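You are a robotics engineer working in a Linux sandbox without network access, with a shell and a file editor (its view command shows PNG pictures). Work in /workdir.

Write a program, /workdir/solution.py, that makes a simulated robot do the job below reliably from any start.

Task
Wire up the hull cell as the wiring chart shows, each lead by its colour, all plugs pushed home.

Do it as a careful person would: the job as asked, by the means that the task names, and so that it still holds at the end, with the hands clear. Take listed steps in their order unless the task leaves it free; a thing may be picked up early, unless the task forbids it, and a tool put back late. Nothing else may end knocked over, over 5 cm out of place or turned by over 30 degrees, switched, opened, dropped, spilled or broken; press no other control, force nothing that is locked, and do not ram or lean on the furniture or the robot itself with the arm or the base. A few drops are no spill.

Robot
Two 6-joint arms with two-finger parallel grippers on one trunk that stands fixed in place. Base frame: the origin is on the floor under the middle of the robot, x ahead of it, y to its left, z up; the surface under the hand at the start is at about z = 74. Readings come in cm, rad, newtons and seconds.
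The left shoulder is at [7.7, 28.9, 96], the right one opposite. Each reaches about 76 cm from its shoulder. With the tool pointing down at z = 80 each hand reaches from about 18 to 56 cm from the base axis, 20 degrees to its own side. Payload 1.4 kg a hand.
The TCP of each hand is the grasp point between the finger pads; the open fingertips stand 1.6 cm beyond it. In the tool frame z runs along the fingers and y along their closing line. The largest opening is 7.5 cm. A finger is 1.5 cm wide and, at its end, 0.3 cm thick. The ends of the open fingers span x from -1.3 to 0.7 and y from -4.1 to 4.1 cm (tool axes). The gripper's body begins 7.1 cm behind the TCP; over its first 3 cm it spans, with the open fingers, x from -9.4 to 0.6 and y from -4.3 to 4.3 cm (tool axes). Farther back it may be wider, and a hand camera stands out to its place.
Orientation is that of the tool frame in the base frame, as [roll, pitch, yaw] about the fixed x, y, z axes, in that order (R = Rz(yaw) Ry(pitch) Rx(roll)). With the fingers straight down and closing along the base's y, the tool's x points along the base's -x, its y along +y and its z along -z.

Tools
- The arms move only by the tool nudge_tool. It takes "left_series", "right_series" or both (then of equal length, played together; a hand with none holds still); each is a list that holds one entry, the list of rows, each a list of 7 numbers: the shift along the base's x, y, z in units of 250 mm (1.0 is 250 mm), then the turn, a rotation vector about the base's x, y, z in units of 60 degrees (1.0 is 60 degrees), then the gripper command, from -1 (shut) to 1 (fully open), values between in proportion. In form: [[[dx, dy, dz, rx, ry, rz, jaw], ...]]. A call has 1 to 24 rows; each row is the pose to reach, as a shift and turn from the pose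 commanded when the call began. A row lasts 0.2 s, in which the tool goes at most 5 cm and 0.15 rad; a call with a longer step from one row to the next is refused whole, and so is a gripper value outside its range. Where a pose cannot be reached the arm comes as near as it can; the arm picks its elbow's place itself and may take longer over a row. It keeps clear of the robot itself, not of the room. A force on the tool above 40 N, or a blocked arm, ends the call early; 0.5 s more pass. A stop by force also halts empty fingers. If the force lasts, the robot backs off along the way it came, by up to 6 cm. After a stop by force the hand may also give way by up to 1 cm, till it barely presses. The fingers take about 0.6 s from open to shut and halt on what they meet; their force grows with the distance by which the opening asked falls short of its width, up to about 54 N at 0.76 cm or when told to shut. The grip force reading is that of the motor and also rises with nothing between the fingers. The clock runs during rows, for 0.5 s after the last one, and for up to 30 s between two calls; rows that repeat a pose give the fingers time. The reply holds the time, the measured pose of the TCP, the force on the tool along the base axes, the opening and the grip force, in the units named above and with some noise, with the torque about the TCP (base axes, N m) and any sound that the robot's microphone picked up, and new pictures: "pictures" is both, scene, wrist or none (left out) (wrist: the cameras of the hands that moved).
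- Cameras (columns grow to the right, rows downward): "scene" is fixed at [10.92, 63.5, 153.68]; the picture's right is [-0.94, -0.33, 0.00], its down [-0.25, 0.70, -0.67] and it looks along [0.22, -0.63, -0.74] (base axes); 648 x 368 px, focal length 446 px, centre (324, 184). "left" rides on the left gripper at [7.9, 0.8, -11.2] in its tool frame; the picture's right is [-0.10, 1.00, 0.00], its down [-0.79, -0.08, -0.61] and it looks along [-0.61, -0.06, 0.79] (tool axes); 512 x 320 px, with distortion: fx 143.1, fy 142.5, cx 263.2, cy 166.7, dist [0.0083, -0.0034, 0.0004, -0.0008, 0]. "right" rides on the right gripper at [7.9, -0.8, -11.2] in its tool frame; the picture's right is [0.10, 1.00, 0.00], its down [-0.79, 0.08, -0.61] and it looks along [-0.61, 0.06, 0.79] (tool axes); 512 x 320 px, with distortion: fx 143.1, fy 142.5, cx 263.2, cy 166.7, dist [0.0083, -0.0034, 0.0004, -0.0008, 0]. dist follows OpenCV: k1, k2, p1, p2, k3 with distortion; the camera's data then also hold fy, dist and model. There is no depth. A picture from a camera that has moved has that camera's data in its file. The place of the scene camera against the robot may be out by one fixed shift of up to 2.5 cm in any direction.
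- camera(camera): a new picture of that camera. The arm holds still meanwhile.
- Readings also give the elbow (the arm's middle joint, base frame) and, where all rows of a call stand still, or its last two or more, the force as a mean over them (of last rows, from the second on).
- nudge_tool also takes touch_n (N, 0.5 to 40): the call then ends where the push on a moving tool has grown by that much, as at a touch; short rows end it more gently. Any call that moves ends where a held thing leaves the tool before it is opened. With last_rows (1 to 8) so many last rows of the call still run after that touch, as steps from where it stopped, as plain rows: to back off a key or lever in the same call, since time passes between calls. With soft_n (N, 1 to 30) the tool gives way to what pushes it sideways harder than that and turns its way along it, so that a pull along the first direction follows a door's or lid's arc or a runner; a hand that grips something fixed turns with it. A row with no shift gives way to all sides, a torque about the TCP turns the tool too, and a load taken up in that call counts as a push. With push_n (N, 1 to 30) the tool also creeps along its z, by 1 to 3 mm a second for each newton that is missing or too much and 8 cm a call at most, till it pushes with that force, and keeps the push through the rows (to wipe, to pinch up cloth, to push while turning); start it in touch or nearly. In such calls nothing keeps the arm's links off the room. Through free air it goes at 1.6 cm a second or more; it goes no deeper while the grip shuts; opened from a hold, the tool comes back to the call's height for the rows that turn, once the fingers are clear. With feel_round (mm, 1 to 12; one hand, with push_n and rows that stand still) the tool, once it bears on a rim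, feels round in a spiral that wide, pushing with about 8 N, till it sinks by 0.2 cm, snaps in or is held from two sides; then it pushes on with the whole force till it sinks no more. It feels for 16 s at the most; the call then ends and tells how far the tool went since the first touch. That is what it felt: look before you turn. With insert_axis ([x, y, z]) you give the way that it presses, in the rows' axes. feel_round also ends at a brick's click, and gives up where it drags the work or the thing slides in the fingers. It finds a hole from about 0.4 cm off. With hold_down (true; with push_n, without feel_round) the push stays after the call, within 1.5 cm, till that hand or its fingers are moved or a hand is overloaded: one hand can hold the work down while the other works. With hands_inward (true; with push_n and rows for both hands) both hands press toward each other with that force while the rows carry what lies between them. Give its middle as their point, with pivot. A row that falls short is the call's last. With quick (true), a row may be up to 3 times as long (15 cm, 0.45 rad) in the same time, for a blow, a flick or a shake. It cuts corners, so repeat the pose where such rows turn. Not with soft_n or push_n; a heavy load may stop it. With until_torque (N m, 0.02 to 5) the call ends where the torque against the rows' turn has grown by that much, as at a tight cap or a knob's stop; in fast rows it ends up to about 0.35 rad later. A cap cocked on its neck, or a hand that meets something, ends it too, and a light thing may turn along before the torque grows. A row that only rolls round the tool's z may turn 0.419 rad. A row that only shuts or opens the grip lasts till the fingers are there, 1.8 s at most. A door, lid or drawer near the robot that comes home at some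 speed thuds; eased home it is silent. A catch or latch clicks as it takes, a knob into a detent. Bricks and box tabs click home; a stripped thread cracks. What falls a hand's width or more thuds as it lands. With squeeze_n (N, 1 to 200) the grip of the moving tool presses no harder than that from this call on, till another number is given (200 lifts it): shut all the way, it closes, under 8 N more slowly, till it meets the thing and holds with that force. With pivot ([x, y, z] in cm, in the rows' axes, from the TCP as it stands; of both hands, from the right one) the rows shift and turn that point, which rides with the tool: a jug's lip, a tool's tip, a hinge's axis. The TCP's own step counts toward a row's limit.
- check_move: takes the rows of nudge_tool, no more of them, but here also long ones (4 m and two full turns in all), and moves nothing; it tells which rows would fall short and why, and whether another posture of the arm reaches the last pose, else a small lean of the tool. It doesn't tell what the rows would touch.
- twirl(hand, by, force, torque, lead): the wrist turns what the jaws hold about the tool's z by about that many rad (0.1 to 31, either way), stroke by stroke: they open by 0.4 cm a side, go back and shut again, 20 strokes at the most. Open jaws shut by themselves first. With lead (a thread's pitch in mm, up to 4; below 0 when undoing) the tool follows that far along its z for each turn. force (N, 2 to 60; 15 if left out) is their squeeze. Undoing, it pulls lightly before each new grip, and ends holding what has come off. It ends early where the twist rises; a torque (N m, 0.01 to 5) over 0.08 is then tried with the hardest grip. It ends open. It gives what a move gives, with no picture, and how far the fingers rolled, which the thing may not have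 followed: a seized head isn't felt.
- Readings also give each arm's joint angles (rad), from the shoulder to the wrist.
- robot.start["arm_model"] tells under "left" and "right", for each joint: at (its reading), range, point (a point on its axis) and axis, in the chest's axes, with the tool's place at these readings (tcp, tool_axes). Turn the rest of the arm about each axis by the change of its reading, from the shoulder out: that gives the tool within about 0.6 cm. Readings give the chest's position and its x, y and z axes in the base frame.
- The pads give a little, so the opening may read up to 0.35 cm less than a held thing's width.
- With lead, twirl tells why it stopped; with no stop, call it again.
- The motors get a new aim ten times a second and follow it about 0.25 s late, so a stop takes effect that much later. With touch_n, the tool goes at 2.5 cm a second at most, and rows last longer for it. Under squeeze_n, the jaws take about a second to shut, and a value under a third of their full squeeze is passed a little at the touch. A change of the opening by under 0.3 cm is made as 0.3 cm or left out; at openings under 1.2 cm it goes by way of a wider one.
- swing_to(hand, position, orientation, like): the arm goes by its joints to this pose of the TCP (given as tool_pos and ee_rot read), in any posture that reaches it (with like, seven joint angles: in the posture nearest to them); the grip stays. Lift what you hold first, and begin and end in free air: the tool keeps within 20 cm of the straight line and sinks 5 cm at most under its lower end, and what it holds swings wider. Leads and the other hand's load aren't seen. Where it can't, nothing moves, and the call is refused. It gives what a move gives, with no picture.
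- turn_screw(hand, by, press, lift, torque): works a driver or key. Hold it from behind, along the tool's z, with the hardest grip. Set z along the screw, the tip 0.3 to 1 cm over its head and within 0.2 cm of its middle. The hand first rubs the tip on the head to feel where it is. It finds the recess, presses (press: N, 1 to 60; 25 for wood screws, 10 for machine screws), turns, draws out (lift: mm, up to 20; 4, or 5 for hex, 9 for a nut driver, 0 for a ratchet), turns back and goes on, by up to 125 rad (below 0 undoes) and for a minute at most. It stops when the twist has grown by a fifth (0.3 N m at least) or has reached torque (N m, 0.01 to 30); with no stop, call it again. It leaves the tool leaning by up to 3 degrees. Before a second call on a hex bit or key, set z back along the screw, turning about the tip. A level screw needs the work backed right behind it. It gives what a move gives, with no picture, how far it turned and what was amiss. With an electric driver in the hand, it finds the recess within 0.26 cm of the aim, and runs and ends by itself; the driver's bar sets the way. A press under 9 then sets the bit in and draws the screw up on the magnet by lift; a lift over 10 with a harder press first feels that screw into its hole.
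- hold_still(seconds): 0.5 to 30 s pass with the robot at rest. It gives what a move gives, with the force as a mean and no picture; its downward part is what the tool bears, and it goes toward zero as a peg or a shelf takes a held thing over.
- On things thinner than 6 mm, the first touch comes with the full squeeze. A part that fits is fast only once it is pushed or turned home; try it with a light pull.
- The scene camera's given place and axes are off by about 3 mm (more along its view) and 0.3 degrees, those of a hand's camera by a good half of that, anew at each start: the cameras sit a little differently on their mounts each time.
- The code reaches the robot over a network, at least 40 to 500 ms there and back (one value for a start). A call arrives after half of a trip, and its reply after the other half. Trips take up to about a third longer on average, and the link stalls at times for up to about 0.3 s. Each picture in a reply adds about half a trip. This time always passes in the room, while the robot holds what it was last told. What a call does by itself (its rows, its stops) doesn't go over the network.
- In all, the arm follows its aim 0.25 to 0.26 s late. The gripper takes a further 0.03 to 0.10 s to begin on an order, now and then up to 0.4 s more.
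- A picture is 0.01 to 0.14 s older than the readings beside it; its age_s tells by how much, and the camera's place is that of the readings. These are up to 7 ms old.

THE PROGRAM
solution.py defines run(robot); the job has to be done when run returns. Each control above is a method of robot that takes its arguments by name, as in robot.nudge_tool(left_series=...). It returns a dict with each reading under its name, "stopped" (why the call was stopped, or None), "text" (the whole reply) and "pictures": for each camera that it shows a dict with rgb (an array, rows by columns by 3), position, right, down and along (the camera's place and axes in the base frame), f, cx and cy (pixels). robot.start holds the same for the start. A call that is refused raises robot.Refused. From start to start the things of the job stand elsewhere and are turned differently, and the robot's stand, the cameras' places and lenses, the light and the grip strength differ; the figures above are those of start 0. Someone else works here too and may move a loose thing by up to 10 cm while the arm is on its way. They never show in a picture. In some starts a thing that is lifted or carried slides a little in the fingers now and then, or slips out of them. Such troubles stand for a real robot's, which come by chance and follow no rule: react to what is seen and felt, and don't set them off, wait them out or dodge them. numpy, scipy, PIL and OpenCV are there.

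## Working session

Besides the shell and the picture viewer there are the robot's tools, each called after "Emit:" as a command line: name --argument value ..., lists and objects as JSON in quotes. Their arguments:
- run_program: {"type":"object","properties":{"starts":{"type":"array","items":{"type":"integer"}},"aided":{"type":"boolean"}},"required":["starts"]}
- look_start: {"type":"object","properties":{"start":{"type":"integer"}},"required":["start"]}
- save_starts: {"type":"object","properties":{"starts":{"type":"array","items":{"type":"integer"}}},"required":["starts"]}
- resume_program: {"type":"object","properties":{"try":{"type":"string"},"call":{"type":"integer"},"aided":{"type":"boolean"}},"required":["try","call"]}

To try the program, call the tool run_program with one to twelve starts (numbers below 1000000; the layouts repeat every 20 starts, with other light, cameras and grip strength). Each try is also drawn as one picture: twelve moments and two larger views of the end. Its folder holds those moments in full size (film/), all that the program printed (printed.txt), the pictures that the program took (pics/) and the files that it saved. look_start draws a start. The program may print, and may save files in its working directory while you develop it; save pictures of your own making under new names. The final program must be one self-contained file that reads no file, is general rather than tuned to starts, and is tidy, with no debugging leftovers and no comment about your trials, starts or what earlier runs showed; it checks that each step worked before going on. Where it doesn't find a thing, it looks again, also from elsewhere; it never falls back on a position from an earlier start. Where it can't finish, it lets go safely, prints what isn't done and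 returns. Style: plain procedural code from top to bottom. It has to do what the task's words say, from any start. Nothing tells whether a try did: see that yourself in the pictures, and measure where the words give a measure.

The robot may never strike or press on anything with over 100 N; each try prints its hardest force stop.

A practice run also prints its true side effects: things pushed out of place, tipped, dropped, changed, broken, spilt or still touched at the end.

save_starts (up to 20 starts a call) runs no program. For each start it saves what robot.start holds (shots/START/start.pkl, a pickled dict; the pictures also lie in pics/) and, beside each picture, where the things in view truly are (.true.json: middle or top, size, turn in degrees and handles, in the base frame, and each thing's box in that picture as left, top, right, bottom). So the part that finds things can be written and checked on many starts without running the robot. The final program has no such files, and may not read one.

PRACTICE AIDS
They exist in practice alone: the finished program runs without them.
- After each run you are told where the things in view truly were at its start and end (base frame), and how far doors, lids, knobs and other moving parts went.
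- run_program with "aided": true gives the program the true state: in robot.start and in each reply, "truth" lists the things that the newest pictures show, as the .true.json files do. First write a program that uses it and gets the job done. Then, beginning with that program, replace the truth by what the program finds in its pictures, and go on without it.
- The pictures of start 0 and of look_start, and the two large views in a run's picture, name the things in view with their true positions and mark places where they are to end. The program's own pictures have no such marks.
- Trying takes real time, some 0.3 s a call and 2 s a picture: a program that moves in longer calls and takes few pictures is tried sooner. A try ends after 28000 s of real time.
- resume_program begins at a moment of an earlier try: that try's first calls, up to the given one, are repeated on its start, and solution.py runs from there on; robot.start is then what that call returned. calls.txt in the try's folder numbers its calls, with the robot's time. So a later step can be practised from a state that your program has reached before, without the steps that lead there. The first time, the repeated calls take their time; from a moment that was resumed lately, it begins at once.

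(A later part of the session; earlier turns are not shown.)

```bash
cd /workdir && cat parts/h_plan.py parts/i_pick.py
```

```text
# ---------------------------------------------------------------- choosing what to do next

def new_grip(skew, tilt, lean, firm=False, back=False, high=0.0):
    """A way to take a plug. The closing fingers take out the skew; only a firm grip serves for plugging in."""
    return {"skew": skew * DEG, "tilt": tilt * DEG, "lean": lean * DEG, "firm": firm, "back": back, "high": high,
            "opening": 3.0 + abs(skew) / 25, "bite": 0.9 if firm else 0.0,
            "cost": (skew / 25) ** 2 + abs(lean) / 10 + (0 if firm else abs(tilt) / 40 + high)}


def firm_grips():
    return [new_grip(skew, 46, lean, True) for skew in (0, 12, -12, 25, -25) for lean in (0, 15, -15)]


def shifting_grips():
    return [new_grip(skew, tilt, lean, False, back, high)
            for skew in (0, 20, -20, 40, -40) for tilt in (0, 20, -15, -30, 40) for lean in (0, 15, -15, 30, -30, 40, -40)
            for back in (False, True) for high in ((0, 0.55) if lean == 0 else (0,))]


def grasp_pose(plug, grip):
    """The tool's pose with the fingertips astride the plug, and the plug's pose in the tool once they shut."""
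    spot, yaw = carry(plug, (-grip["bite"], 0, 0)), heading(plug) + grip["skew"]
    facing = yaw + np.pi * grip["back"]
    tool = hand_pose((0, 0, 0), facing, grip["tilt"], grip["lean"])
    tool = shifted(tool, spot - carry(tool, (-0.3, 0, 1.0)))
    lowest = carry(tool, np.vstack(finger_shape(2 * HALF)))[:, 2].min()
    leaning = turn((0, 0, facing)) @ turn((grip["lean"], 0, 0))
    tool = shifted(tool, leaning[:, 2] * (spot[2] - HALF + grip["high"] - lowest) / leaning[2, 2])
    taken = pose(spot, leaning @ turn((0, 0, yaw - facing)) @ turn((0, -np.arcsin(plug[2, 0]), 0)))
    return tool, inverse(tool) @ taken @ pose((grip["bite"], 0, 0))


def lifted(tool, height, ahead=0.0):
    """The tool's pose moved up and forward within the plane between the fingers."""
    onward = np.cross(tool[:3, 1], (0, 0, 1))
    onward /= np.linalg.norm(onward)
    return shifted(tool, ahead * onward + height * np.cross(onward, tool[:3, 1]))


def can_stand(job, hand, tools, gap, margin=0.7):
    """Whether the hand can take all these poses with ease and without touching anything."""
    boxes, joints = obstacles(job, hand)[:-1], None
    if any(clearance(tool, hand_points(gap), boxes) < margin for tool in tools):
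        return False
    for tool in tools:
        joints = joints_for(job, hand, tool, joints, 0.06)
        if joints is None or joints[2] < 0.35 or deck_gap(job, hand, joints) < 1:
            return False
    return True


def hover_pose(job, hand, plug, grip):
    """A pose from which the camera looks closely and steeply down on the plug; or None."""
    for share in (0.3, 0.65, 1):
        tool = lifted(grasp_pose(plug, dict(grip, tilt=share * grip["tilt"]))[0], 8, 2)
        if can_stand(job, hand, [tool], grip["opening"]):
            return tool
    return None


def other_things(plug, points):
    """How much there is of anything but the plug's own lead at each point, from 0 to 1; nan where it is hidden."""
    view = plug["view"]
    pixels = pixels_of(view, points)
    tone = np.max([sample(view["tone"][colour], pixels, np.nan) for colour in CHART if colour != plug["colour"]], axis=0)
    return np.where(outside(view["covers"], pixels) > 1, tone, np.nan)


def clutter(plug, grip):
    """How much of other things lies where the fingertips come down, from 0 to 1."""
    x, y, _ = carry(plug["pose"], (-grip["bite"], 0, 0))
    frame = flat_pose(x, y, TABLE + 0.4, heading(plug["pose"]) + grip["skew"])
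    zone = np.array(list(itertools.product(np.linspace(-1.5, 1.0, 8), np.linspace(0.9, grip["opening"] / 2 + 0.4, 6), [0])))
    worst = max(np.nan_to_num(other_things(plug, carry(frame, zone * (1, side, 1)))).mean() for side in (1, -1))
    return min(3 * worst, 1) * (0.3 if grip["high"] else 1)


def choose_grip(job, hand, plug, grips, margin=0.7):
    """The cheapest of the grips that the hand can manage, as a step; or None."""
    misses = [miss for miss in job["misses"] if miss["hand"] == hand and not miss["socket"] and is_same(miss["plug"], plug)]
    kinds = {(grip["skew"], grip["high"]): grip for grip in grips}
    mess = {kind: clutter(plug, grip) if "view" in plug else 0 for kind, grip in kinds.items()}
    costs = [grip["cost"] + 5 * mess[grip["skew"], grip["high"]]
             + sum(1 + (miss["grip"] == grip) for miss in misses if miss["grip"]["firm"] == grip["firm"]) for grip in grips]
    for k in np.argsort(costs, kind="stable"):
        tool = grasp_pose(plug["pose"], grips[k])[0]
        if can_stand(job, hand, [tool, lifted(tool, 5)], grips[k]["opening"], margin):
            hover = hover_pose(job, hand, plug["pose"], grips[k])
            if hover is not None:
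                return {"cost": costs[k], "hand": hand, "plug": plug, "grip": grips[k], "hover": hover, "socket": None}
    return None


def socket_cost(job, hand, socket):
    """How awkward it is for the hand to push a plug into the socket; None if it can't."""
    held = grasp_pose(flat_pose(0, 0, TABLE + HALF, 0), firm_grips()[0])[1]
    joints = None
    for place in ((-6.5, 0, 3), (-2.1, 0, -2), (1, 0, 0)):
        joints = joints_for(job, hand, seated_pose(job, socket) @ pose(place) @ inverse(held), joints, 0.1)
        if joints is None or joints[2] < 0.7:
            return None
    return 3 * max(1.3 - joints[2], 0) + 1.5 * sum((miss["hand"], miss["socket"]) == (hand, socket) for miss in job["misses"])


def socket_costs(job, colour):
    costs = {(hand, socket): socket_cost(job, hand, socket) for hand in HANDS for socket in free_sockets(job, colour)}
    return {key: cost for key, cost in costs.items() if cost is not None}


def crowding(job, plug, socket):
    """How near to the loops of the finished leads the lead's other plug will come to lie."""
    others = [other for other in job["loose"] if other["colour"] == plug["colour"] and other is not plug]
    span = [seated_pose(job, taken)[1, 3] for taken in job["plugged"]]
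    if not others or not span:
        return 0
    y, reach = seated_pose(job, socket)[1, 3], LEAD_LENGTH[plug["colour"]] - 6
    end = np.clip(others[0]["pose"][1, 3], y - reach, y + reach)
    return np.clip(8 - max(end - max(span), min(span) - end), 0, 12) / 5


def plugging_steps(job, plug, sockets, margin=0.7):
    """For each hand the best way to take the plug straight to a socket; sockets holds what each costs."""
    steps, natural = [], free_sockets(job, plug["colour"])[0 if plug["pose"][1, 0] > 0 else -1]
    for hand in HANDS:
        costs = [(cost + 2.5 * (socket != natural), socket) for (by, socket), cost in sockets.items() if by == hand]
        step = choose_grip(job, hand, plug, firm_grips(), margin) if costs else None
        if step:
            steps.append(dict(step, socket=min(costs)[1], cost=step["cost"] + min(costs)[0], grip_cost=step["cost"]))
    return steps


def steps_for(job, plug, sockets):
    """The ways to plug it in or, where it can't be gripped well as it lies, to shift it first."""
    steps = plugging_steps(job, plug, sockets)
    best = min(steps, key=lambda step: step["grip_cost"], default={"cost": 0, "grip_cost": np.inf})
    price = 2.5 + job["leads"][plug["colour"]]["shifts"]
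    if best["grip_cost"] > price:
        price += max(best["cost"] - best["grip_cost"], 0)
        shifts = [choose_grip(job, hand, plug, shifting_grips()) for hand in HANDS]
        steps += [dict(step, cost=step["cost"] + price) for step in shifts if step]
    return [dict(step, sockets=sockets) for step in steps]


def clearing_steps(job, step):
    """The ways to shift a plug that would lie under the step's socket or be buried by the lead's loop."""
    colour, steps = step["plug"]["colour"], []
    for plug in job["loose"] if step["socket"] else []:
        buried = plug["colour"] != colour and loop_gap(job, colour, plug["pose"]) < 4.5
        tries = sum(is_same(miss["plug"], plug) for miss in job["misses"]) + job["leads"][plug["colour"]]["shifts"]
        if plug is not step["plug"] and (buried or is_under(job, plug["pose"], step["socket"])) and tries < 4:
            steps += steps_for(job, plug, {})
    return steps


def loop_gap(job, colour, frame):
    """How far a plug lies from where the lead's loop will rest on the table once it is plugged in."""
    angles = np.linspace(0, np.pi, 21)[:, None]
    left, right = (carry(socket_pose(job["state"], socket), (-7 - 12 * np.sin(angles)) * (1, 0, 0)) for socket in CHART[colour])
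    return np.linalg.norm((left + (right - left) * (1 - np.cos(angles)) / 2 - frame[:3, 3])[:, :2], axis=1).min()


def is_under(job, frame, socket):
    ahead, side, _ = carry(inverse(socket_pose(job["state"], socket)), frame[:3, 3])
    return ahead > -9 and abs(side) < 5


def anchor_of(job, colour):
    """Where the cord leaves the lead's other plug if that is plugged in, or None."""
    taken = [socket for socket in CHART[colour] if socket in job["plugged"]]
    return carry(seated_pose(job, taken[0]), (-BODY - SLEEVE - 2, 0, 0)) if taken else None


def place_cost(job, plug, frame):
    """How poor a spot frame is for the plug: far off, crowded, or where a loop will come to lie."""
    colour, move = plug["colour"], frame[:3, 3] - plug["pose"][:3, 3]
    anchor = anchor_of(job, colour)
    if anchor is not None and np.linalg.norm(carry(frame, (-6, 0, 0)) - anchor) > LEAD_LENGTH[colour] - 9:
        return np.inf
    if np.linalg.norm(move) < 4 or any(is_under(job, frame, socket) for socket in SOCKETS):
        return np.inf
    patch = np.stack(np.meshgrid(np.linspace(-3, 3, 9), np.linspace(-3, 3, 9), -0.4), -1).reshape(-1, 3)
    cost = 20 * np.nan_to_num(other_things(plug, carry(frame, patch)), nan=0.05).mean()
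    cord = np.linspace(carry(frame, (2, 0, 0)), carry(plug["pose"], (-18, 0, 0)), 12)
    cost += sum(max(5 - np.linalg.norm(cord - other["pose"][:3, 3], axis=1).min(), 0) for other in job["loose"] if other is not plug)
    for other in CHART:
        if other != colour and (job["order"].index(other) < job["order"].index(colour) or anchor_of(job, other) is not None):
            cost += np.clip(8 - loop_gap(job, other, frame), 0, 8) / 1.5
    return cost + (np.linalg.norm(move) + max(-move @ plug["pose"][:3, 0], 0) + 2 * max(move[0], 0)) / 10


def place_for(job, step):
    """The tool's pose for laying the plug on a clear spot, if possible one where it can be gripped firmly."""
    hand, plug, grip = step["hand"], step["plug"], step["grip"]
    sockets, places, best = socket_costs(job, plug["colour"]), [], (np.inf, None)
    for x, y in itertools.product(range(24, 49, 3), np.arange(*job["span"], 3)):
        for swing in (0, 30, -30, 60, -60, 90, -90) if abs(y - plug["pose"][1, 3]) < 27 else ():
            frame = flat_pose(x, y, TABLE + HALF, heading(plug["pose"]) + swing * DEG)
            places.append((place_cost(job, plug, frame) + abs(swing) / 90, frame))
    for cost, frame in sorted(places, key=lambda place: place[0])[:400]:
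        tool = grasp_pose(frame @ flat_pose(0, 0, 0, -grip["skew"]), grip)[0]
        if cost < best[0] and can_stand(job, hand, [tool, lifted(tool, 7)], grip["opening"], 1.5):
            steps = plugging_steps(job, {"colour": plug["colour"], "pose": frame}, sockets, 2.5)
            cost += min([0.5 * step["grip_cost"] for step in steps], default=3 + abs(frame[0, 3] - 33) / 5)
            best = min(best, (cost, tool), key=lambda entry: entry[0])
    if best[1] is None:
        raise Trouble("there is no place for the plug")
    return best[1]


def leads_in_order(job):
    """The unfinished leads. One that is begun comes first; one that keeps failing has to wait."""
    def rank(colour):
        return sum(miss["plug"]["colour"] == colour for miss in job["misses"]) // 5, len(free_sockets(job, colour))

    return sorted((colour for colour in job["order"] if free_sockets(job, colour)), key=rank)


def is_cornered(job, plug):
    """Whether the plug lies so near a device that a pull on its cord might take it out of reach."""
    tries = sum(is_same(miss["plug"], plug) for miss in job["misses"])
    return tries < 2 and min(box_distance(plug["pose"][:3, 3], box) for box in device_boxes(job)) < 6


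def plan(job):
    """The next step: a plug, a hand, a grip and, unless it is only to be shifted, a socket. None if there is none."""
    for colour in leads_in_order(job):
        sockets, steps = socket_costs(job, colour), []
        for plug in job["loose"]:
            for step in steps_for(job, plug, sockets) if plug["colour"] == colour else []:
                step["cost"] += 10 * max(0.7 - plug["share"], 0) + (crowding(job, plug, step["socket"]) if step["socket"] else 1)
                steps.append(step)
        steps = [step for step in steps if is_cornered(job, step["plug"])] or steps
        if steps:
            best = min(steps, key=lambda step: step["cost"])
            return min(clearing_steps(job, best), key=lambda step: step["cost"], default=best)
    return None


# ---------------------------------------------------------------- picking a plug up and putting it down

def touch_down(job, hand, tool):
    """Lower the fingertips gently from just above till they rest on the table."""
    arm = job["arms"][hand]
    joints = joints_for(job, hand, tool, arm["joints"], 0)
    if joints is None:
        raise Trouble("a pose is out of reach")
    shake(job, hand, joints + arm["droop"], 15, 9)


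def go_to_plug(job, step):
    """See the plug from close by. Returns the step as it is best done then, or None if this hand is not to do it."""
    hand, plug = step["hand"], step["plug"]
    park(job, OTHER[hand])
    job["arms"][hand]["opening"] = step["grip"]["opening"]
    if distance_between(tool_pose(job, hand), step["hover"]) > 4:
        rise(job, hand)
    travel(job, hand, step["hover"])
    forget(job, plug)
    found = [other for other in note_plugs(job, look(job, hand)) if other["colour"] == plug["colour"]]
    if not any(is_same(other, plug) for other in found):
        job["decoys"].append(plug)
    near = min(found, key=lambda other: other["range"], default=None)
    if near is None or near["range"] > CLOSE:
        return None
    steps = steps_for(job, near, step["sockets"])
    best = min(steps, key=lambda step: step["cost"] + 1.5 * (step["hand"] != hand), default=None)
    return best if best and best["hand"] == hand else None


def see_lying(job, hand, plug):
    """The plug's pose as seen with the fingertips just above it."""
    view = without_shadows(look(job, hand))
    shifts = itertools.product([0], np.arange(-0.9, 0.91, 0.3), np.arange(-0.6, 0.61, 0.3))
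    start = best_start(view, plug["colour"], plug["pose"], shifts, view["covers"])
    close = fit_plug(view, plug["colour"], start, plug["doubt"] + doubt(0.1, 0.3, 0.25, 0.02, 0.02, 0.03), view["covers"])
    note("close", close and (close["share"], (inverse(plug["pose"]) @ close["pose"])[:3, 3], close["pose"][:3, 3]))
    if close is None or close["share"] < 0.35:
        forget(job, plug)
        raise Trouble("the plug isn't where it was")
    return close["pose"]


def pick(job, step):
    """Take the plug that the hand hovers over, and lift it."""
    hand, plug, grip = step["hand"], step["plug"], step["grip"]
    arm, tool = job["arms"][hand], grasp_pose(plug["pose"], grip)[0]
    above = 2.0 + grip["opening"] / 2 * abs(np.sin(grip["lean"]))
    arm["opening"] = grip["opening"]
    travel(job, hand, lifted(tool, 5))
    slide(job, hand, lifted(tool, above + 0.2))
    tool, held = grasp_pose(see_lying(job, hand, plug), grip)
    settle(job, hand, lifted(tool, above), 0.3)
    touch_down(job, hand, lifted(tool, 0.0 if grip["high"] else -0.25))
    error = difference(tool, tool_pose(job, hand))[:3]
    set_fingers(job, hand, 0)
    forget(job, plug)
    say("gripped", error, arm["gap"], job["reply"][hand + "_grip_force"])
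    if not 1.0 < arm["gap"] < (1.43 if grip["firm"] else 1.75 if grip["lean"] else 1.5):
        set_fingers(job, hand, grip["opening"])
        raise Trouble("the fingers didn't shut on the plug alone")
    arm["held"] = {"colour": plug["colour"], "grip": held @ pose(error @ (tool @ held)[:3, :3] * (1, 0, 0.7)), "anchor": anchor_of(job, plug["colour"]),
                   "range": LEAD_LENGTH[plug["colour"]] - 4, "from": tool}
    job["leads"][plug["colour"]]["looks"] = 0
    rise(job, hand, 83 if grip["firm"] else 81)
    check_hold(job, hand)


def check_hold(job, hand):
    if job["arms"][hand]["gap"] < 0.9:
        raise Trouble("the plug has slipped out")


def see_held(job, view):
    """Measure how the held plug sits in the fingers."""
    held = job["arms"][view["hand"]]["held"]
    frame, fits = view["tool"] @ held["grip"], []
    start = best_start(view, held["colour"], frame, [(0, 0, lift) for lift in np.arange(-0.9, 0.61, 0.15)], [])
    across = 0.01 if held["colour"] == "black" else 0.06    # black doesn't show against the fingers
    for pitch in np.array([0, 8, -8, 16, -16]) * DEG:
        fit = fit_plug(view, held["colour"], start @ pose((0, 0, 0), turn((0, pitch, 0))), doubt(0.1, across, 0.2, 0.02, 0.015, 0.01), [])
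        if fit:
            fits.append((fit["share"] - abs(pitch), fit["pose"]))
    if not fits:
        raise Trouble("the held plug is not to be seen")
    change = inverse(frame) @ max(fits, key=lambda fit: fit[0])[1]
    say("held", np.array([fit[0] for fit in fits]), change[:3, 3], turn_vector(change[:3, :3]) / DEG)
    held["grip"] = held["grip"] @ change


def put_down(job, hand, tool):
    """Lay the held plug on the table with the hand at this pose."""
    arm = job["arms"][hand]
    travel(job, hand, lifted(tool, 5))
    check_hold(job, hand)
    slide(job, hand, lifted(tool, 1.8))
    touch_down(job, hand, lifted(tool, 0.1))
    set_fingers(job, hand, 3.2)
    expect_plug(job, arm["held"]["colour"], tool[:3, 3])
    arm["held"] = None
    slide(job, hand, lifted(tool, 9))
    note_plugs(job, look(job, hand))
```

Emit:
run_program --starts '[5,8,11,12,13,15,16,17,18,19,3,10]' --aided true

```text
start 5: the program ran to its end; ended at 932 s after 360 calls; force stops 1, the hardest at 40 N; side effects: none; picture: runs/032_start5/film.png
truly, at the start (base frame, cm): red lead middle [31.4, 10.6, 74.4]; red plug middle [38.3, 37.0, 74.7], turned 66.0 degrees; red plug middle [26.6, -16.0, 74.7], turned 116.0 degrees; yellow lead middle [29.8, 5.0, 74.4]; yellow plug middle [32.3, 23.9, 74.7], turned 46.0 degrees; yellow plug middle [32.9, -14.3, 74.7], turned 76.0 degrees; black lead middle [32.2, 10.0, 74.3]; black plug middle [28.6, 33.4, 74.7], turned 95.0 degrees; black plug middle [36.4, -13.3, 74.7], turned 77.0 degrees; blue lead middle [39.5, -1.8, 74.3]; blue plug middle [42.6, 21.7, 74.7], turned 86.0 degrees; blue plug middle [36.6, -25.3, 74.7], turned 87.0 degrees; ammeter middle [55.0, -17.0, 80.4], turned -90.0 degrees;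 rectifier middle [55.5, 23.7, 79.1], turned -73.0 degrees; hull cell middle [57.1, 0.9, 81.1], turned -99.0 degrees
truly, at the end (base frame, cm): red lead middle [37.4, -0.8, 75.9]; red plug middle [48.2, 15.7, 78.2], turned -44.0 degrees; red plug middle [48.2, -20.0, 78.2], turned 136.0 degrees; yellow lead middle [41.4, -3.3, 76.7]; yellow plug middle [49.1, -3.4, 78.2], turned 80.0 degrees; yellow plug middle [48.2, -14.0, 78.2], turned -122.0 degrees; black lead middle [38.3, 11.3, 76.1]; black plug middle [45.0, 26.1, 78.2], turned 54.0 degrees; black plug middle [50.9, 7.5, 78.2], turned 80.0 degrees; blue lead middle [36.7, 9.3, 75.6]; blue plug middle [46.6, 20.9, 78.2], turned -59.0 degrees; blue plug middle [50.1, 2.0, 78.2], turned 94.0 degrees; green specimen middle [38.5, 46.0, 75.2], turned 58.0 degrees; black specimen middle [38.5, 52.0, 75.2], turned -90.0 degrees; thread guard middle [30.0, 61.5, 75.0], turned 180.0 degrees; green specimen middle [45.5, 46.0, 75.2], turned -53.0 degrees
[360] plugged 8 steps 11 cpu 30 ['stopped in row 9 (right hand']

start 8: the program ran to its end; ended at 774 s after 323 calls; force stops 0; side effects: hc yellow lead a on the floor; picture: runs/032_start8/film.png
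truly, at the start (base frame, cm): red lead middle [23.3, 9.3, 74.3]; red plug middle [22.0, 36.9, 74.7], turned 84.0 degrees; red plug middle [24.3, -18.4, 74.7], turned 99.0 degrees; yellow lead middle [26.7, 14.2, 74.3]; yellow plug middle [31.8, 33.2, 74.7], turned 102.0 degrees; yellow plug middle [19.6, -4.1, 74.7], turned -116.0 degrees; black lead middle [35.7, 21.5, 74.3]; black plug middle [32.0, 44.9, 74.7], turned 77.0 degrees; black plug middle [39.1, -2.0, 74.7], turned 92.0 degrees; blue lead middle [42.6, 10.4, 74.3]; blue plug middle [40.5, 34.0, 74.7], turned 99.0 degrees; blue plug middle [44.9, -13.2, 74.7], turned 98.0 degrees; ammeter middle [54.2, -7.2, 80.4], turned -95.0 degrees; hull cell middle [53.6, 10.4, 81.1], turned -98.0 degrees; rectifier middle [55.4, 31.1, 79.1], turned -93.0 degrees
truly, at the end (base frame, cm): red lead middle [34.9, 8.4, 75.8]; red plug middle [45.8, 26.1, 78.2], turned -59.0 degrees; red plug middle [47.2, -9.6, 78.2], turned 124.0 degrees; black lead middle [34.9, 26.9, 76.1]; black plug middle [46.4, 37.0, 78.2], turned 67.0 degrees; black plug middle [47.2, 16.9, 78.2], turned 75.0 degrees; blue lead middle [34.5, 22.7, 75.8]; blue plug middle [46.1, 31.6, 78.2], turned -20.0 degrees; blue plug middle [46.3, 11.5, 78.2], turned 110.0 degrees; green specimen middle [38.5, 56.0, 75.2], turned 58.0 degrees; black specimen middle [38.5, 62.0, 75.2], turned -90.0 degrees; green specimen middle [45.5, 56.0, 75.2], turned -53.0 degrees; red specimen middle [45.5, 62.0, 75.2], turned 95.0 degrees; thread guard middle [30.0, 71.5, 75.0], turned 180.0 degrees; rectifier middle [55.4, 31.1, 79.1], turned -93.0 degrees; black specimen middle [52.5, 56.0, 75.2], turned 21.0 degrees
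[323] plugged 6 steps 7 cpu 34 []

start 11: the program ran to its end; ended at 680 s after 305 calls; force stops 1, the hardest at 40 N; side effects: none; picture: runs/032_start11/film.png
truly, at the start (base frame, cm): red lead middle [27.7, 5.7, 74.3]; red plug middle [27.5, 33.4, 74.7], turned 64.0 degrees; red plug middle [27.7, -22.0, 74.7], turned 98.0 degrees; yellow lead middle [30.1, 8.2, 74.3]; yellow plug middle [31.2, 27.8, 74.7], turned 120.0 degrees; yellow plug middle [29.1, -11.5, 74.7], turned 97.0 degrees; black lead middle [35.6, 6.7, 74.3]; black plug middle [35.5, 30.4, 74.7], turned 71.0 degrees; black plug middle [35.5, -17.0, 74.7], turned 83.0 degrees; blue lead middle [43.5, 12.5, 74.3]; blue plug middle [46.2, 36.0, 74.7], turned 88.0 degrees; blue plug middle [41.0, -11.1, 74.7], turned 86.0 degrees; ammeter middle [54.5, -16.9, 80.4], turned -93.0 degrees; rectifier middle [56.6, 22.0, 79.1], turned -86.0 degrees; hull cell middle [56.0, 1.3, 81.1], turned -85.0 degrees; green specimen middle [38.5, 46.0, 75.2], turned 58.0 degrees
truly, at the end (base frame, cm): red lead middle [35.8, -2.0, 75.9]; red plug middle [47.7, 15.8, 78.2], turned 23.0 degrees; red plug middle [47.5, -19.5, 78.2], turned 80.0 degrees; yellow lead middle [38.0, -8.2, 76.2]; yellow plug middle [49.2, -4.8, 78.2], turned 92.0 degrees; yellow plug middle [47.8, -13.5, 78.2], turned 112.0 degrees; black lead middle [36.3, 14.1, 76.2]; black plug middle [46.8, 26.7, 78.2], turned -47.0 degrees; black plug middle [48.2, 6.2, 78.2], turned 136.0 degrees; blue lead middle [36.3, 10.7, 75.8]; blue plug middle [47.3, 21.3, 78.2], turned -26.0 degrees; blue plug middle [48.7, 0.7, 78.2], turned 107.0 degrees; green specimen middle [38.5, 46.0, 75.2], turned 58.0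 degrees; black specimen middle [38.5, 52.0, 75.2], turned -90.0 degrees; thread guard middle [30.0, 61.5, 75.0], turned 180.0 degrees; green specimen middle [45.5, 46.0, 75.2], turned -53.0 degrees
[305] plugged 8 steps 9 cpu 27 ['stopped in row 9 (left hand)']

start 12: the program ran to its end; ended at 1340 s after 541 calls; force stops 0; side effects: none; picture: runs/032_start12/film.png
truly, at the start (base frame, cm): red lead middle [22.9, 1.3, 74.3]; red plug middle [23.8, 29.0, 74.7], turned 62.0 degrees; red plug middle [21.8, -26.3, 74.7], turned 96.0 degrees; yellow lead middle [30.9, -4.6, 74.3]; yellow plug middle [29.3, 15.0, 74.7], turned 128.0 degrees; yellow plug middle [32.8, -24.3, 74.7], turned 105.0 degrees; black lead middle [42.0, 1.5, 74.4]; black plug middle [47.3, 24.6, 74.7], turned -38.0 degrees; black plug middle [38.1, -21.9, 74.7], turned 75.0 degrees; blue lead middle [45.7, 8.1, 74.3]; blue plug middle [46.6, 30.8, 74.7], turned 35.0 degrees; blue plug middle [45.5, -14.7, 74.7], turned 42.0 degrees; ammeter middle [56.5, -25.6, 80.4], turned -122.0 degrees; hull cell middle [56.5, -4.3, 81.1], turned -88.0 degrees; rectifier middle [59.0, 16.6, 79.1], turned -86.0 degrees; green specimen middle [38.5, 41.0, 75.2], turned 58.0 degrees
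truly, at the end (base frame, cm): red lead middle [20.2, 1.8, 74.1]; red plug middle [24.8, 28.9, 74.7], turned 72.0 degrees; red plug middle [19.0, -25.2, 74.7], turned 61.0 degrees; yellow lead middle [40.6, -13.4, 76.2]; yellow plug middle [49.4, -10.1, 78.2], turned 75.0 degrees; yellow plug middle [52.3, -19.4, 78.2], turned -104.0 degrees; black lead middle [37.6, 9.3, 76.0]; black plug middle [49.4, 21.4, 78.2], turned -48.0 degrees; black plug middle [49.0, 0.9, 78.2], turned 125.0 degrees; blue lead middle [38.1, 7.0, 76.0]; blue plug middle [49.8, 15.9, 78.2], turned 48.0 degrees; blue plug middle [49.2, -4.6, 78.2], turned 104.0 degrees; green specimen middle [38.5, 41.0, 75.2], turned 58.0 degrees; black specimen middle [38.5, 47.0, 75.2], turned -90.0 degrees; green specimen middle [45.5, 41.0, 75.2], turned -53.0 degrees; thread guard middle [30.0, 56.5, 75.0], turned 180.0 degrees
[541] time is up
[541] plugged 6 steps 10 cpu 27 ["the hand didn't get there", "the plug won't go in", "the plug won't go in"]

start 13: the program ran to its end; ended at 798 s after 341 calls; force stops 0; side effects: none; picture: runs/032_start13/film.png
truly, at the start (base frame, cm): red lead middle [28.1, 3.1, 74.3]; red plug middle [29.2, 30.8, 74.7], turned 62.0 degrees; red plug middle [26.9, -24.6, 74.7], turned 95.0 degrees; yellow lead middle [32.3, -6.8, 74.3]; yellow plug middle [33.6, 12.9, 74.7], turned 119.0 degrees; yellow plug middle [31.2, -26.5, 74.7], turned 96.0 degrees; black lead middle [39.3, 11.8, 74.3]; black plug middle [39.7, 35.4, 74.7], turned 70.0 degrees; black plug middle [38.8, -12.0, 74.7], turned 82.0 degrees; blue lead middle [42.3, 1.8, 74.3]; blue plug middle [43.1, 25.5, 74.7], turned 92.0 degrees; blue plug middle [41.7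, -21.9, 74.7], turned 91.0 degrees; ammeter middle [52.1, -18.9, 80.4], turned -123.0 degrees; hull cell middle [54.9, 0.7, 81.1], turned -91.0 degrees; rectifier middle [56.0, 22.1, 79.1], turned -86.0 degrees
truly, at the end (base frame, cm): red lead middle [33.6, 1.0, 75.8]; red plug middle [47.0, 16.0, 78.2], turned 69.0 degrees; red plug middle [44.8, -17.7, 78.2], turned 92.0 degrees; yellow lead middle [37.6, -6.5, 76.2]; yellow plug middle [47.5, -4.8, 78.2], turned 3.0 degrees; yellow plug middle [48.1, -12.7, 78.2], turned 65.0 degrees; black lead middle [35.3, 15.2, 76.0]; black plug middle [46.3, 27.0, 78.2], turned 2.0 degrees; black plug middle [47.7, 6.2, 78.2], turned 129.0 degrees; blue lead middle [35.5, 11.5, 76.0]; blue plug middle [46.7, 21.5, 78.2], turned 35.0 degrees; blue plug middle [47.6, 0.7, 78.2], turned 95.0 degrees; green specimen middle [38.5, 46.0, 75.2], turned 58.0 degrees; black specimen middle [38.5, 52.0, 75.2], turned -90.0 degrees; thread guard middle [30.0, 61.5, 75.0], turned 180.0 degrees; green specimen middle [45.5, 46.0, 75.2], turned -53.0 degrees
[341] plugged 8 steps 9 cpu 24 []

start 15: the program ran to its end; ended at 1281 s after 537 calls; force stops 2, the hardest at 40 N; side effects: none; picture: runs/032_start15/film.png
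truly, at the start (base frame, cm): red lead middle [27.5, -1.0, 74.3]; red plug middle [27.6, 26.7, 74.7], turned 64.0 degrees; red plug middle [27.2, -28.7, 74.7], turned 97.0 degrees; yellow lead middle [29.9, -16.5, 74.3]; yellow plug middle [31.5, 3.2, 74.7], turned 118.0 degrees; yellow plug middle [28.4, -36.1, 74.7], turned 95.0 degrees; black lead middle [36.1, 0.7, 74.3]; black plug middle [36.9, 24.3, 74.7], turned 69.0 degrees; black plug middle [35.2, -23.0, 74.7], turned 81.0 degrees; blue lead middle [46.0, -6.3, 74.3]; blue plug middle [44.0, 17.3, 74.7], turned 99.0 degrees; blue plug middle [48.1, -29.9, 74.7], turned 97.0 degrees; rectifier middle [55.7, 11.7, 79.1], turned -88.0 degrees; hull cell middle [56.8, -8.6, 81.1], turned -92.0 degrees; ammeter middle [59.8, -26.4, 80.4], turned -93.0 degrees; green specimen middle [38.5, 36.0, 75.2], turned 58.0 degrees
truly, at the end (base frame, cm): red lead middle [38.2, -13.1, 75.8]; red plug middle [46.6, 5.8, 78.2], turned 90.0 degrees; red plug middle [53.0, -29.2, 78.2], turned -100.0 degrees; yellow lead middle [40.9, -18.5, 76.1]; yellow plug middle [49.3, -13.9, 78.2], turned 83.0 degrees; yellow plug middle [53.2, -23.2, 78.2], turned -172.0 degrees; black lead middle [36.1, 5.3, 76.1]; black plug middle [46.1, 16.8, 78.2], turned 88.0 degrees; black plug middle [49.6, -2.9, 78.2], turned 110.0 degrees; blue lead middle [36.0, 1.2, 75.8]; blue plug middle [46.3, 11.3, 78.2], turned 87.0 degrees; blue plug middle [49.5, -8.4, 78.2], turned -177.0 degrees; thread guard middle [30.0, 51.5, 75.0], turned 180.0 degrees; black specimen middle [38.5, 42.0, 75.2], turned -90.0 degrees; green specimen middle [38.5, 36.0, 75.2], turned 58.0 degrees; red specimen middle [45.5, 42.0, 75.2], turned 95.0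 degrees
[537] plugged 8 steps 11 cpu 42 ['stopped in row 9 (left hand)', 'stopped in row 11 (right han', 'there is no clear way']

start 16: the program ran to its end; ended at 773 s after 345 calls; force stops 0; side effects: none; picture: runs/032_start16/film.png
truly, at the start (base frame, cm): red lead middle [30.1, 9.4, 74.3]; red plug middle [32.9, 36.9, 74.7], turned 68.0 degrees; red plug middle [26.6, -18.1, 74.7], turned 89.0 degrees; yellow lead middle [31.7, 9.8, 74.3]; yellow plug middle [28.2, 29.2, 74.7], turned 134.0 degrees; yellow plug middle [35.4, -9.5, 74.7], turned 111.0 degrees; black lead middle [37.2, 1.3, 74.3]; black plug middle [33.5, 24.7, 74.7], turned 80.0 degrees; black plug middle [40.7, -22.2, 74.7], turned 92.0 degrees; blue lead middle [46.2, 17.4, 74.3]; blue plug middle [46.8, 41.1, 74.7], turned 93.0 degrees; blue plug middle [45.7, -6.3, 74.7], turned 91.0 degrees; rectifier middle [59.2, 28.1, 79.1], turned -78.0 degrees; hull cell middle [59.0, 5.1, 81.1], turned -97.0 degrees; green specimen middle [43.5, 51.0, 75.2], turned 58.0 degrees; ammeter middle [56.7, -13.3, 80.4], turned -105.0 degrees
truly, at the end (base frame, cm): red lead middle [38.2, 4.2, 75.9]; red plug middle [51.2, 20.9, 78.2], turned -11.0 degrees; red plug middle [49.4, -14.3, 78.2], turned 87.0 degrees; yellow lead middle [40.7, -3.1, 76.4]; yellow plug middle [51.4, 0.3, 78.2], turned 65.0 degrees; yellow plug middle [51.0, -8.6, 78.2], turned 81.0 degrees; black lead middle [39.3, 18.6, 76.2]; black plug middle [48.9, 31.7, 78.2], turned 23.0 degrees; black plug middle [52.4, 11.2, 78.2], turned -155.0 degrees; blue lead middle [39.1, 16.0, 75.8]; blue plug middle [50.1, 26.3, 78.2], turned -58.0 degrees; blue plug middle [51.9, 5.7, 78.2],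 turned 97.0 degrees; green specimen middle [43.5, 51.0, 75.2], turned 58.0 degrees; black specimen middle [43.5, 57.0, 75.2], turned -90.0 degrees; thread guard middle [35.0, 66.5, 75.0], turned -180.0 degrees; green specimen middle [50.5, 51.0, 75.2], turned -53.0 degrees
[345] plugged 8 steps 9 cpu 26 []

start 17: the program ran to its end; ended at 999 s after 440 calls; force stops 0; side effects: none; picture: runs/032_start17/film.png
truly, at the start (base frame, cm): red lead middle [21.5, 8.4, 74.3]; red plug middle [25.0, 35.9, 74.7], turned 56.0 degrees; red plug middle [17.8, -19.0, 74.7], turned 90.0 degrees; yellow lead middle [24.1, -2.0, 74.3]; yellow plug middle [25.8, 17.6, 74.7], turned 118.0 degrees; yellow plug middle [22.6, -21.7, 74.7], turned 95.0 degrees; black lead middle [30.8, 14.1, 74.3]; black plug middle [29.2, 37.7, 74.7], turned 75.0 degrees; black plug middle [32.3, -9.6, 74.7], turned 87.0 degrees; blue lead middle [35.6, -0.1, 74.3]; blue plug middle [36.5, 23.6, 74.7], turned 92.0 degrees; blue plug middle [34.8, -23.7, 74.7], turned 90.0 degrees; rectifier middle [49.1, 21.9, 79.1], turned -74.0 degrees; ammeter middle [53.3, -16.6, 80.4], turned -82.0 degrees; hull cell middle [50.5, 1.0, 81.1], turned -90.0 degrees; green specimen middle [33.5, 46.0, 75.2], turned 58.0 degrees
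truly, at the end (base frame, cm): red lead middle [20.1, 1.4, 75.0]; red plug middle [41.7, 14.0, 78.2], turned -60.0 degrees; yellow lead middle [36.6, -5.4, 76.9]; black lead middle [31.8, 10.8, 76.0]; black plug middle [38.7, 24.6, 78.2], turned 73.0 degrees; black plug middle [45.1, 6.9, 78.2], turned 109.0 degrees; blue lead middle [30.3, 9.3, 75.9]; blue plug middle [40.1, 19.3, 78.2], turned 102.0 degrees; blue plug middle [44.7, 1.5, 78.2], turned 131.0 degrees; green specimen middle [33.5, 46.0, 75.2], turned 58.0 degrees; black specimen middle [33.5, 52.0, 75.2], turned -90.0 degrees; green specimen middle [40.5, 46.0, 75.2], turned -53.0 degrees; red specimen middle [40.5, 52.0, 75.2], turned 95.0 degrees; thread guard middle [25.0, 61.5, 75.0], turned 180.0 degrees; black specimen middle [47.5, 46.0, 75.2], turned 21.0 degrees; red specimen middle [47.5, 52.0, 75.2], turned -16.0 degrees
[440] plugged 7 steps 14 cpu 45 ['there is no clear way', 'there is no clear way', 'there is no clear way', 'there is no clear way', 'there is no clear way', "the fingers didn't shut on t"]

start 18: the program ran to its end; ended at 942 s after 392 calls; force stops 0; side effects: none; picture: runs/032_start18/film.png
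truly, at the start (base frame, cm): red lead middle [29.6, -0.1, 74.4]; red plug middle [29.2, 27.3, 74.7], turned 55.0 degrees; red plug middle [36.0, -26.3, 74.7], turned -84.0 degrees; yellow lead middle [32.2, -10.5, 74.3]; yellow plug middle [37.6, 8.5, 74.7], turned 101.0 degrees; yellow plug middle [26.8, -29.5, 74.7], turned 92.0 degrees; black lead middle [46.9, 10.2, 74.3]; black plug middle [51.7, 33.3, 74.7], turned 28.0 degrees; black plug middle [41.5, -12.8, 74.7], turned 81.0 degrees; blue lead middle [44.6, -5.6, 74.4]; blue plug middle [46.4, 17.9, 74.7], turned -84.0 degrees; blue plug middle [39.2, -28.6, 74.7], turned 83.0 degrees; ammeter middle [56.7, -24.3, 80.4], turned -104.0 degrees; hull cell middle [60.2, -4.9, 81.1], turned -94.0 degrees; rectifier middle [63.2, 16.0, 79.1], turned -87.0 degrees; green specimen middle [43.5, 41.0, 75.2], turned 58.0 degrees
truly, at the end (base frame, cm): red lead middle [40.4, -7.3, 76.0]; red plug middle [54.2, 10.1, 78.2], turned 90.0 degrees; red plug middle [49.4, -25.6, 78.2], turned -116.0 degrees; yellow lead middle [41.6, -12.0, 76.2]; yellow plug middle [52.6, -9.7, 78.2], turned 61.0 degrees; yellow plug middle [50.8, -19.8, 78.2], turned -150.0 degrees; black lead middle [41.6, 10.6, 76.1]; black plug middle [53.6, 21.1, 78.2], turned 23.0 degrees; black plug middle [53.4, 1.2, 78.2], turned 104.0 degrees; blue lead middle [41.6, 6.3, 76.0]; blue plug middle [53.9, 15.6, 78.2], turned -5.0 degrees; blue plug middle [53.0, -4.2, 78.2], turned 95.0 degrees; thread guard middle [35.0, 56.5, 75.0], turned 180.0 degrees; green specimen middle [43.5, 41.0, 75.2], turned 58.0 degrees; black specimen middle [43.5, 47.0, 75.2], turned -90.0 degrees; green specimen middle [50.5, 41.0, 75.2], turned -53.0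 degrees
[392] plugged 8 steps 10 cpu 30 []

start 19: the program ran to its end; ended at 1379 s after 537 calls; force stops 0; side effects: none; picture: runs/032_start19/film.png
truly, at the start (base frame, cm): red lead middle [28.5, 8.5, 74.3]; red plug middle [31.9, 36.0, 74.7], turned 31.0 degrees; red plug middle [25.5, -19.0, 74.7], turned 89.0 degrees; yellow lead middle [31.4, -0.8, 74.3]; yellow plug middle [31.9, 18.9, 74.7], turned 102.0 degrees; yellow plug middle [32.5, -20.4, 74.7], turned 107.0 degrees; black lead middle [43.2, 18.9, 74.4]; black plug middle [45.6, 40.9, 74.7], turned 141.0 degrees; black plug middle [32.5, -1.6, 74.7], turned -28.0 degrees; blue lead middle [40.8, 7.6, 74.3]; blue plug middle [41.5, 31.2, 74.7], turned 92.0 degrees; blue plug middle [40.1, -15.8, 74.7], turned -147.0 degrees; rectifier middle [57.2, 26.3, 79.1], turned -88.0 degrees; ammeter middle [52.2, -10.6, 80.4], turned -81.0 degrees; hull cell middle [53.4, 6.7, 81.1], turned -88.0 degrees; green specimen middle [38.5, 51.0, 75.2], turned 58.0 degrees
truly, at the end (base frame, cm): red lead middle [29.9, 4.5, 75.2]; red plug middle [48.1, 20.4, 78.2], turned 53.0 degrees; red plug middle [26.7, -21.0, 74.7], turned 111.0 degrees; yellow lead middle [43.8, -7.3, 76.8]; yellow plug middle [46.3, 1.0, 78.2], turned 78.0 degrees; yellow plug middle [51.0, -6.6, 78.2], turned 98.0 degrees; black lead middle [35.1, 20.6, 75.9]; black plug middle [47.6, 31.4, 78.2], turned 69.0 degrees; black plug middle [46.0, 11.9, 78.2], turned 120.0 degrees; blue lead middle [35.2, 15.6, 76.0]; blue plug middle [47.9, 25.9, 78.2], turned -26.0 degrees; blue plug middle [46.1, 6.5, 78.2], turned 102.0 degrees; ammeter middle [58.1, -8.7, 80.4], turned -82.0 degrees; hull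 cell middle [53.5, 6.7, 81.1], turned -88.0 degrees
[537] time is up
[537] plugged 7 steps 13 cpu 42 ["the plug won't go in", "the plug won't go in", "the plug won't go in"]

start 3: the program ran to its end; ended at 1355 s after 548 calls; force stops 0; side effects: none; picture: runs/032_start3/film.png
truly, at the start (base frame, cm): red lead middle [28.5, 11.0, 74.3]; red plug middle [29.1, 38.6, 74.7], turned 62.0 degrees; red plug middle [27.6, -16.7, 74.7], turned 96.0 degrees; yellow lead middle [32.6, 5.1, 74.3]; yellow plug middle [33.3, 24.8, 74.7], turned 121.0 degrees; yellow plug middle [32.1, -14.6, 74.7], turned 98.0 degrees; black lead middle [47.0, 23.0, 74.3]; black plug middle [50.0, 46.5, 74.8], turned 82.0 degrees; black plug middle [43.9, -0.5, 74.7], turned 82.0 degrees; blue lead middle [41.1, 7.7, 74.3]; blue plug middle [41.6, 31.4, 74.7], turned 93.0 degrees; blue plug middle [40.7, -16.0, 74.7], turned 93.0 degrees; rectifier middle [53.9, 31.0, 79.2], turned -83.0 degrees; hull cell middle [53.8, 11.0, 81.1], turned -89.0 degrees; ammeter middle [55.2, -7.6, 80.4], turned -97.0 degrees; green specimen middle [38.5, 56.0, 75.2], turned 58.0 degrees
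truly, at the end (base frame, cm): red lead middle [27.3, 11.0, 74.3]; red plug middle [29.1, 38.5, 74.7], turned 75.0 degrees; red plug middle [26.5, -16.4, 74.7], turned 109.0 degrees; yellow lead middle [23.7, 13.2, 74.4]; yellow plug middle [23.6, 32.4, 74.7], turned -27.0 degrees; yellow plug middle [27.6, -5.9, 74.7], turned -101.0 degrees; black lead middle [41.3, 24.9, 75.2]; black plug middle [30.6, 33.2, 75.0], turned -11.0 degrees; black plug middle [49.7, 12.4, 78.2], turned 122.0 degrees; blue lead middle [43.0, 14.1, 76.0]; blue plug middle [34.1, 29.4, 74.8], turned -9.0 degrees; blue plug middle [51.7, 7.2, 78.2], turned -69.0 degrees; rectifier middle [50.7, 28.0, 79.2], turned -60.0 degrees; hull cell middle [58.5, 9.8, 81.1], turned -69.0 degrees; green specimen middle [38.5, 56.0, 75.2], turned 58.0 degrees; green specimen middle [45.5, 56.0, 75.2], turned -53.0 degrees
While freeing the left hand: left hand out of reach, approached as far as the arm can
[548] time is up
[548] plugged 2 steps 11 cpu 58 ["the hand didn't get there", 'the socket is not to be seen', "the plug won't go in", "the plug won't go in", 'there is no clear way']

start 10: the program ran to its end; ended at 802 s after 366 calls; force stops 0; side effects: none; picture: runs/032_start10/film.png
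truly, at the start (base frame, cm): red lead middle [33.7, 8.1, 74.3]; red plug middle [34.7, 35.8, 74.7], turned 37.0 degrees; red plug middle [32.7, -19.5, 74.7], turned 94.0 degrees; yellow lead middle [35.3, 0.1, 74.4]; yellow plug middle [31.5, 19.4, 74.7], turned -115.0 degrees; yellow plug middle [37.0, -19.5, 74.7], turned 43.0 degrees; black lead middle [49.6, 10.4, 74.3]; black plug middle [44.9, 33.6, 74.7], turned 81.0 degrees; black plug middle [54.1, -12.9, 74.7], turned 90.0 degrees; blue lead middle [44.8, -1.1, 74.3]; blue plug middle [45.5, 22.6, 74.7], turned 92.0 degrees; blue plug middle [44.3, -24.7, 74.7], turned 92.0 degrees; hull cell middle [57.6, 1.9, 81.1], turned -80.0 degrees; rectifier middle [61.5, 22.9, 79.1], turned -84.0 degrees; green specimen middle [43.5, 46.0, 75.2], turned 58.0 degrees; ammeter middle [63.5, -16.0, 80.4], turned -92.0 degrees
truly, at the end (base frame, cm): red lead middle [42.7, -2.1, 76.5]; red plug middle [52.8, 16.4, 78.2], turned -33.0 degrees; red plug middle [56.6, -18.7, 78.2], turned 146.0 degrees; yellow lead middle [43.8, -10.2, 76.1]; yellow plug middle [51.4, -4.8, 78.2], turned -53.0 degrees; yellow plug middle [56.8, -12.7, 78.2], turned 116.0 degrees; black lead middle [39.5, 14.2, 75.9]; black plug middle [51.6, 27.3, 78.2], turned -34.0 degrees; black plug middle [49.5, 6.1, 78.2], turned 124.0 degrees; blue lead middle [39.7, 10.9, 76.1]; blue plug middle [52.2, 21.8, 78.2], turned -51.0 degrees; blue plug middle [50.4, 0.6, 78.2], turned 105.0 degrees; green specimen middle [43.5, 46.0, 75.2], turned 58.0 degrees; black specimen middle [43.5, 52.0, 75.2], turned -90.0 degrees; thread guard middle [35.0, 61.5, 75.0], turned 180.0 degrees; green specimen middle [50.5, 46.0, 75.2], turned -53.0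 degrees
[366] plugged 8 steps 12 cpu 28 []
```

```bash
cd /workdir && cat dev/n.sh && grep -h '\] \*' runs/032_start8/notes.txt | cut -c1-170 | grep -E 'STEP|TROUBLE|search|stock|snap|checked|thud' | head -80
```

```text
#!/bin/bash
# n.sh RUN from to
awk -v a=$2 -v b=$3 '{n=substr($1,2)+0; if(n>=a&&n<=b)print}' /workdir/runs/$1*/notes.txt | grep -v -E "absorb|\] plug |\] search|\] mark|${4:-\] lag}" | sed -E 's/ +/ /g; s/ t [0-9.]+//; s/stopped in row/STOP/' | cut -c1-${5:-125}
[72] * stock ['blue', 'black', 'yellow', 'red'] 14 [('black', [39.0, -2.0]), ('yellow', [19.0, -4.0]), ('red', [24.0, -18.0]), ('black', [31.0, 45.0]), ('blue', [40.0, 34
[72] * STEP yellow [31.16 33.08] 77 left shift skew/tilt/lean [0, 0, 0]   clutter 0.00 cost 2.50 share 0.93 r 28
[76] * STEP yellow [31.16 33.02] 78 left shift skew/tilt/lean [0, 0, 0]   clutter 0.00 cost 2.50 share 0.95 r 21
[89] * STEP blue [ 44.44 -12.99] -84 left HEATER skew/tilt/lean [0, 46, 15]   clutter 0.00 cost 1.50 share 0.88 r 25
[93] * STEP blue [ 44.35 -13.09] -83 left HEATER skew/tilt/lean [0, 46, 15]   clutter 0.00 cost 1.50 share 0.94 r 20
[114] * snap True
[117] * search ['blue', 'yellow'] True
[119] * STEP blue [43.33 46.11] 49 left HEAT skew/tilt/lean [0, 46, 0]   clutter 0.00 cost 0.00 share 0.81 r 30
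[121] * STEP blue [43.23 46.04] 49 left HEAT skew/tilt/lean [12, 46, 0]   clutter 0.10 cost 0.75 share 0.91 r 20
[141] * snap True
[144] * STEP black [31.37 44.84] 98 left MINUS skew/tilt/lean [0, 46, 0]   clutter 0.00 cost 0.00 share 0.86 r 19
[146] * STEP black [31.44 44.9 ] 96 left MINUS skew/tilt/lean [0, 46, 0]   clutter 0.00 cost 0.00 share 1.00 r 20
[165] * snap True
[168] * search ['black', 'yellow'] True
[170] * STEP black [38.18 -1.12] -71 left CATHODE skew/tilt/lean [0, 46, 0]   clutter 0.00 cost 0.00 share 0.98 r 24
[173] * STEP black [38.09 -1.17] -71 left CATHODE skew/tilt/lean [0, 46, 0]   clutter 0.00 cost 0.00 share 0.97 r 20
[195] * snap True
[198] * search ['yellow'] True
[200] * search ['yellow'] True
[202] * search ['yellow'] True
[204] * search ['yellow'] True
[207] * search ['yellow'] True
[209] * search ['yellow'] True
[211] * search ['yellow'] True
[213] * search ['yellow'] True
[216] * STEP red [21.19 36.94] 93 left PLUS skew/tilt/lean [0, 46, 15]   clutter 0.00 cost 1.50 share 0.92 r 29
[220] * STEP red [20.97 36.86] 92 left PLUS skew/tilt/lean [0, 46, 15]   clutter 0.04 cost 1.68 share 0.93 r 21
[256] * snap True
[259] * search ['red', 'yellow'] True
[262] * STEP red [ 23.47 -15.65] -83 left IN skew/tilt/lean [0, 46, 0]   clutter 0.00 cost 0.00 share 0.90 r 28
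[267] * STEP red [ 23.52 -16.19] -85 left IN skew/tilt/lean [0, 46, 0]   clutter 0.00 cost 0.00 share 0.93 r 21
[289] * snap True
[292] * search ['yellow'] False
[294] * search ['yellow'] False
[296] * search ['yellow'] False
[299] * search ['yellow'] False
[301] * search ['yellow'] False
[304] * search ['yellow'] False
[307] * search ['yellow'] False
[310] * search ['yellow'] False
[312] * search ['yellow'] False
[314] * search ['yellow'] False
[317] * search ['yellow'] False
[319] * search ['yellow'] False
```

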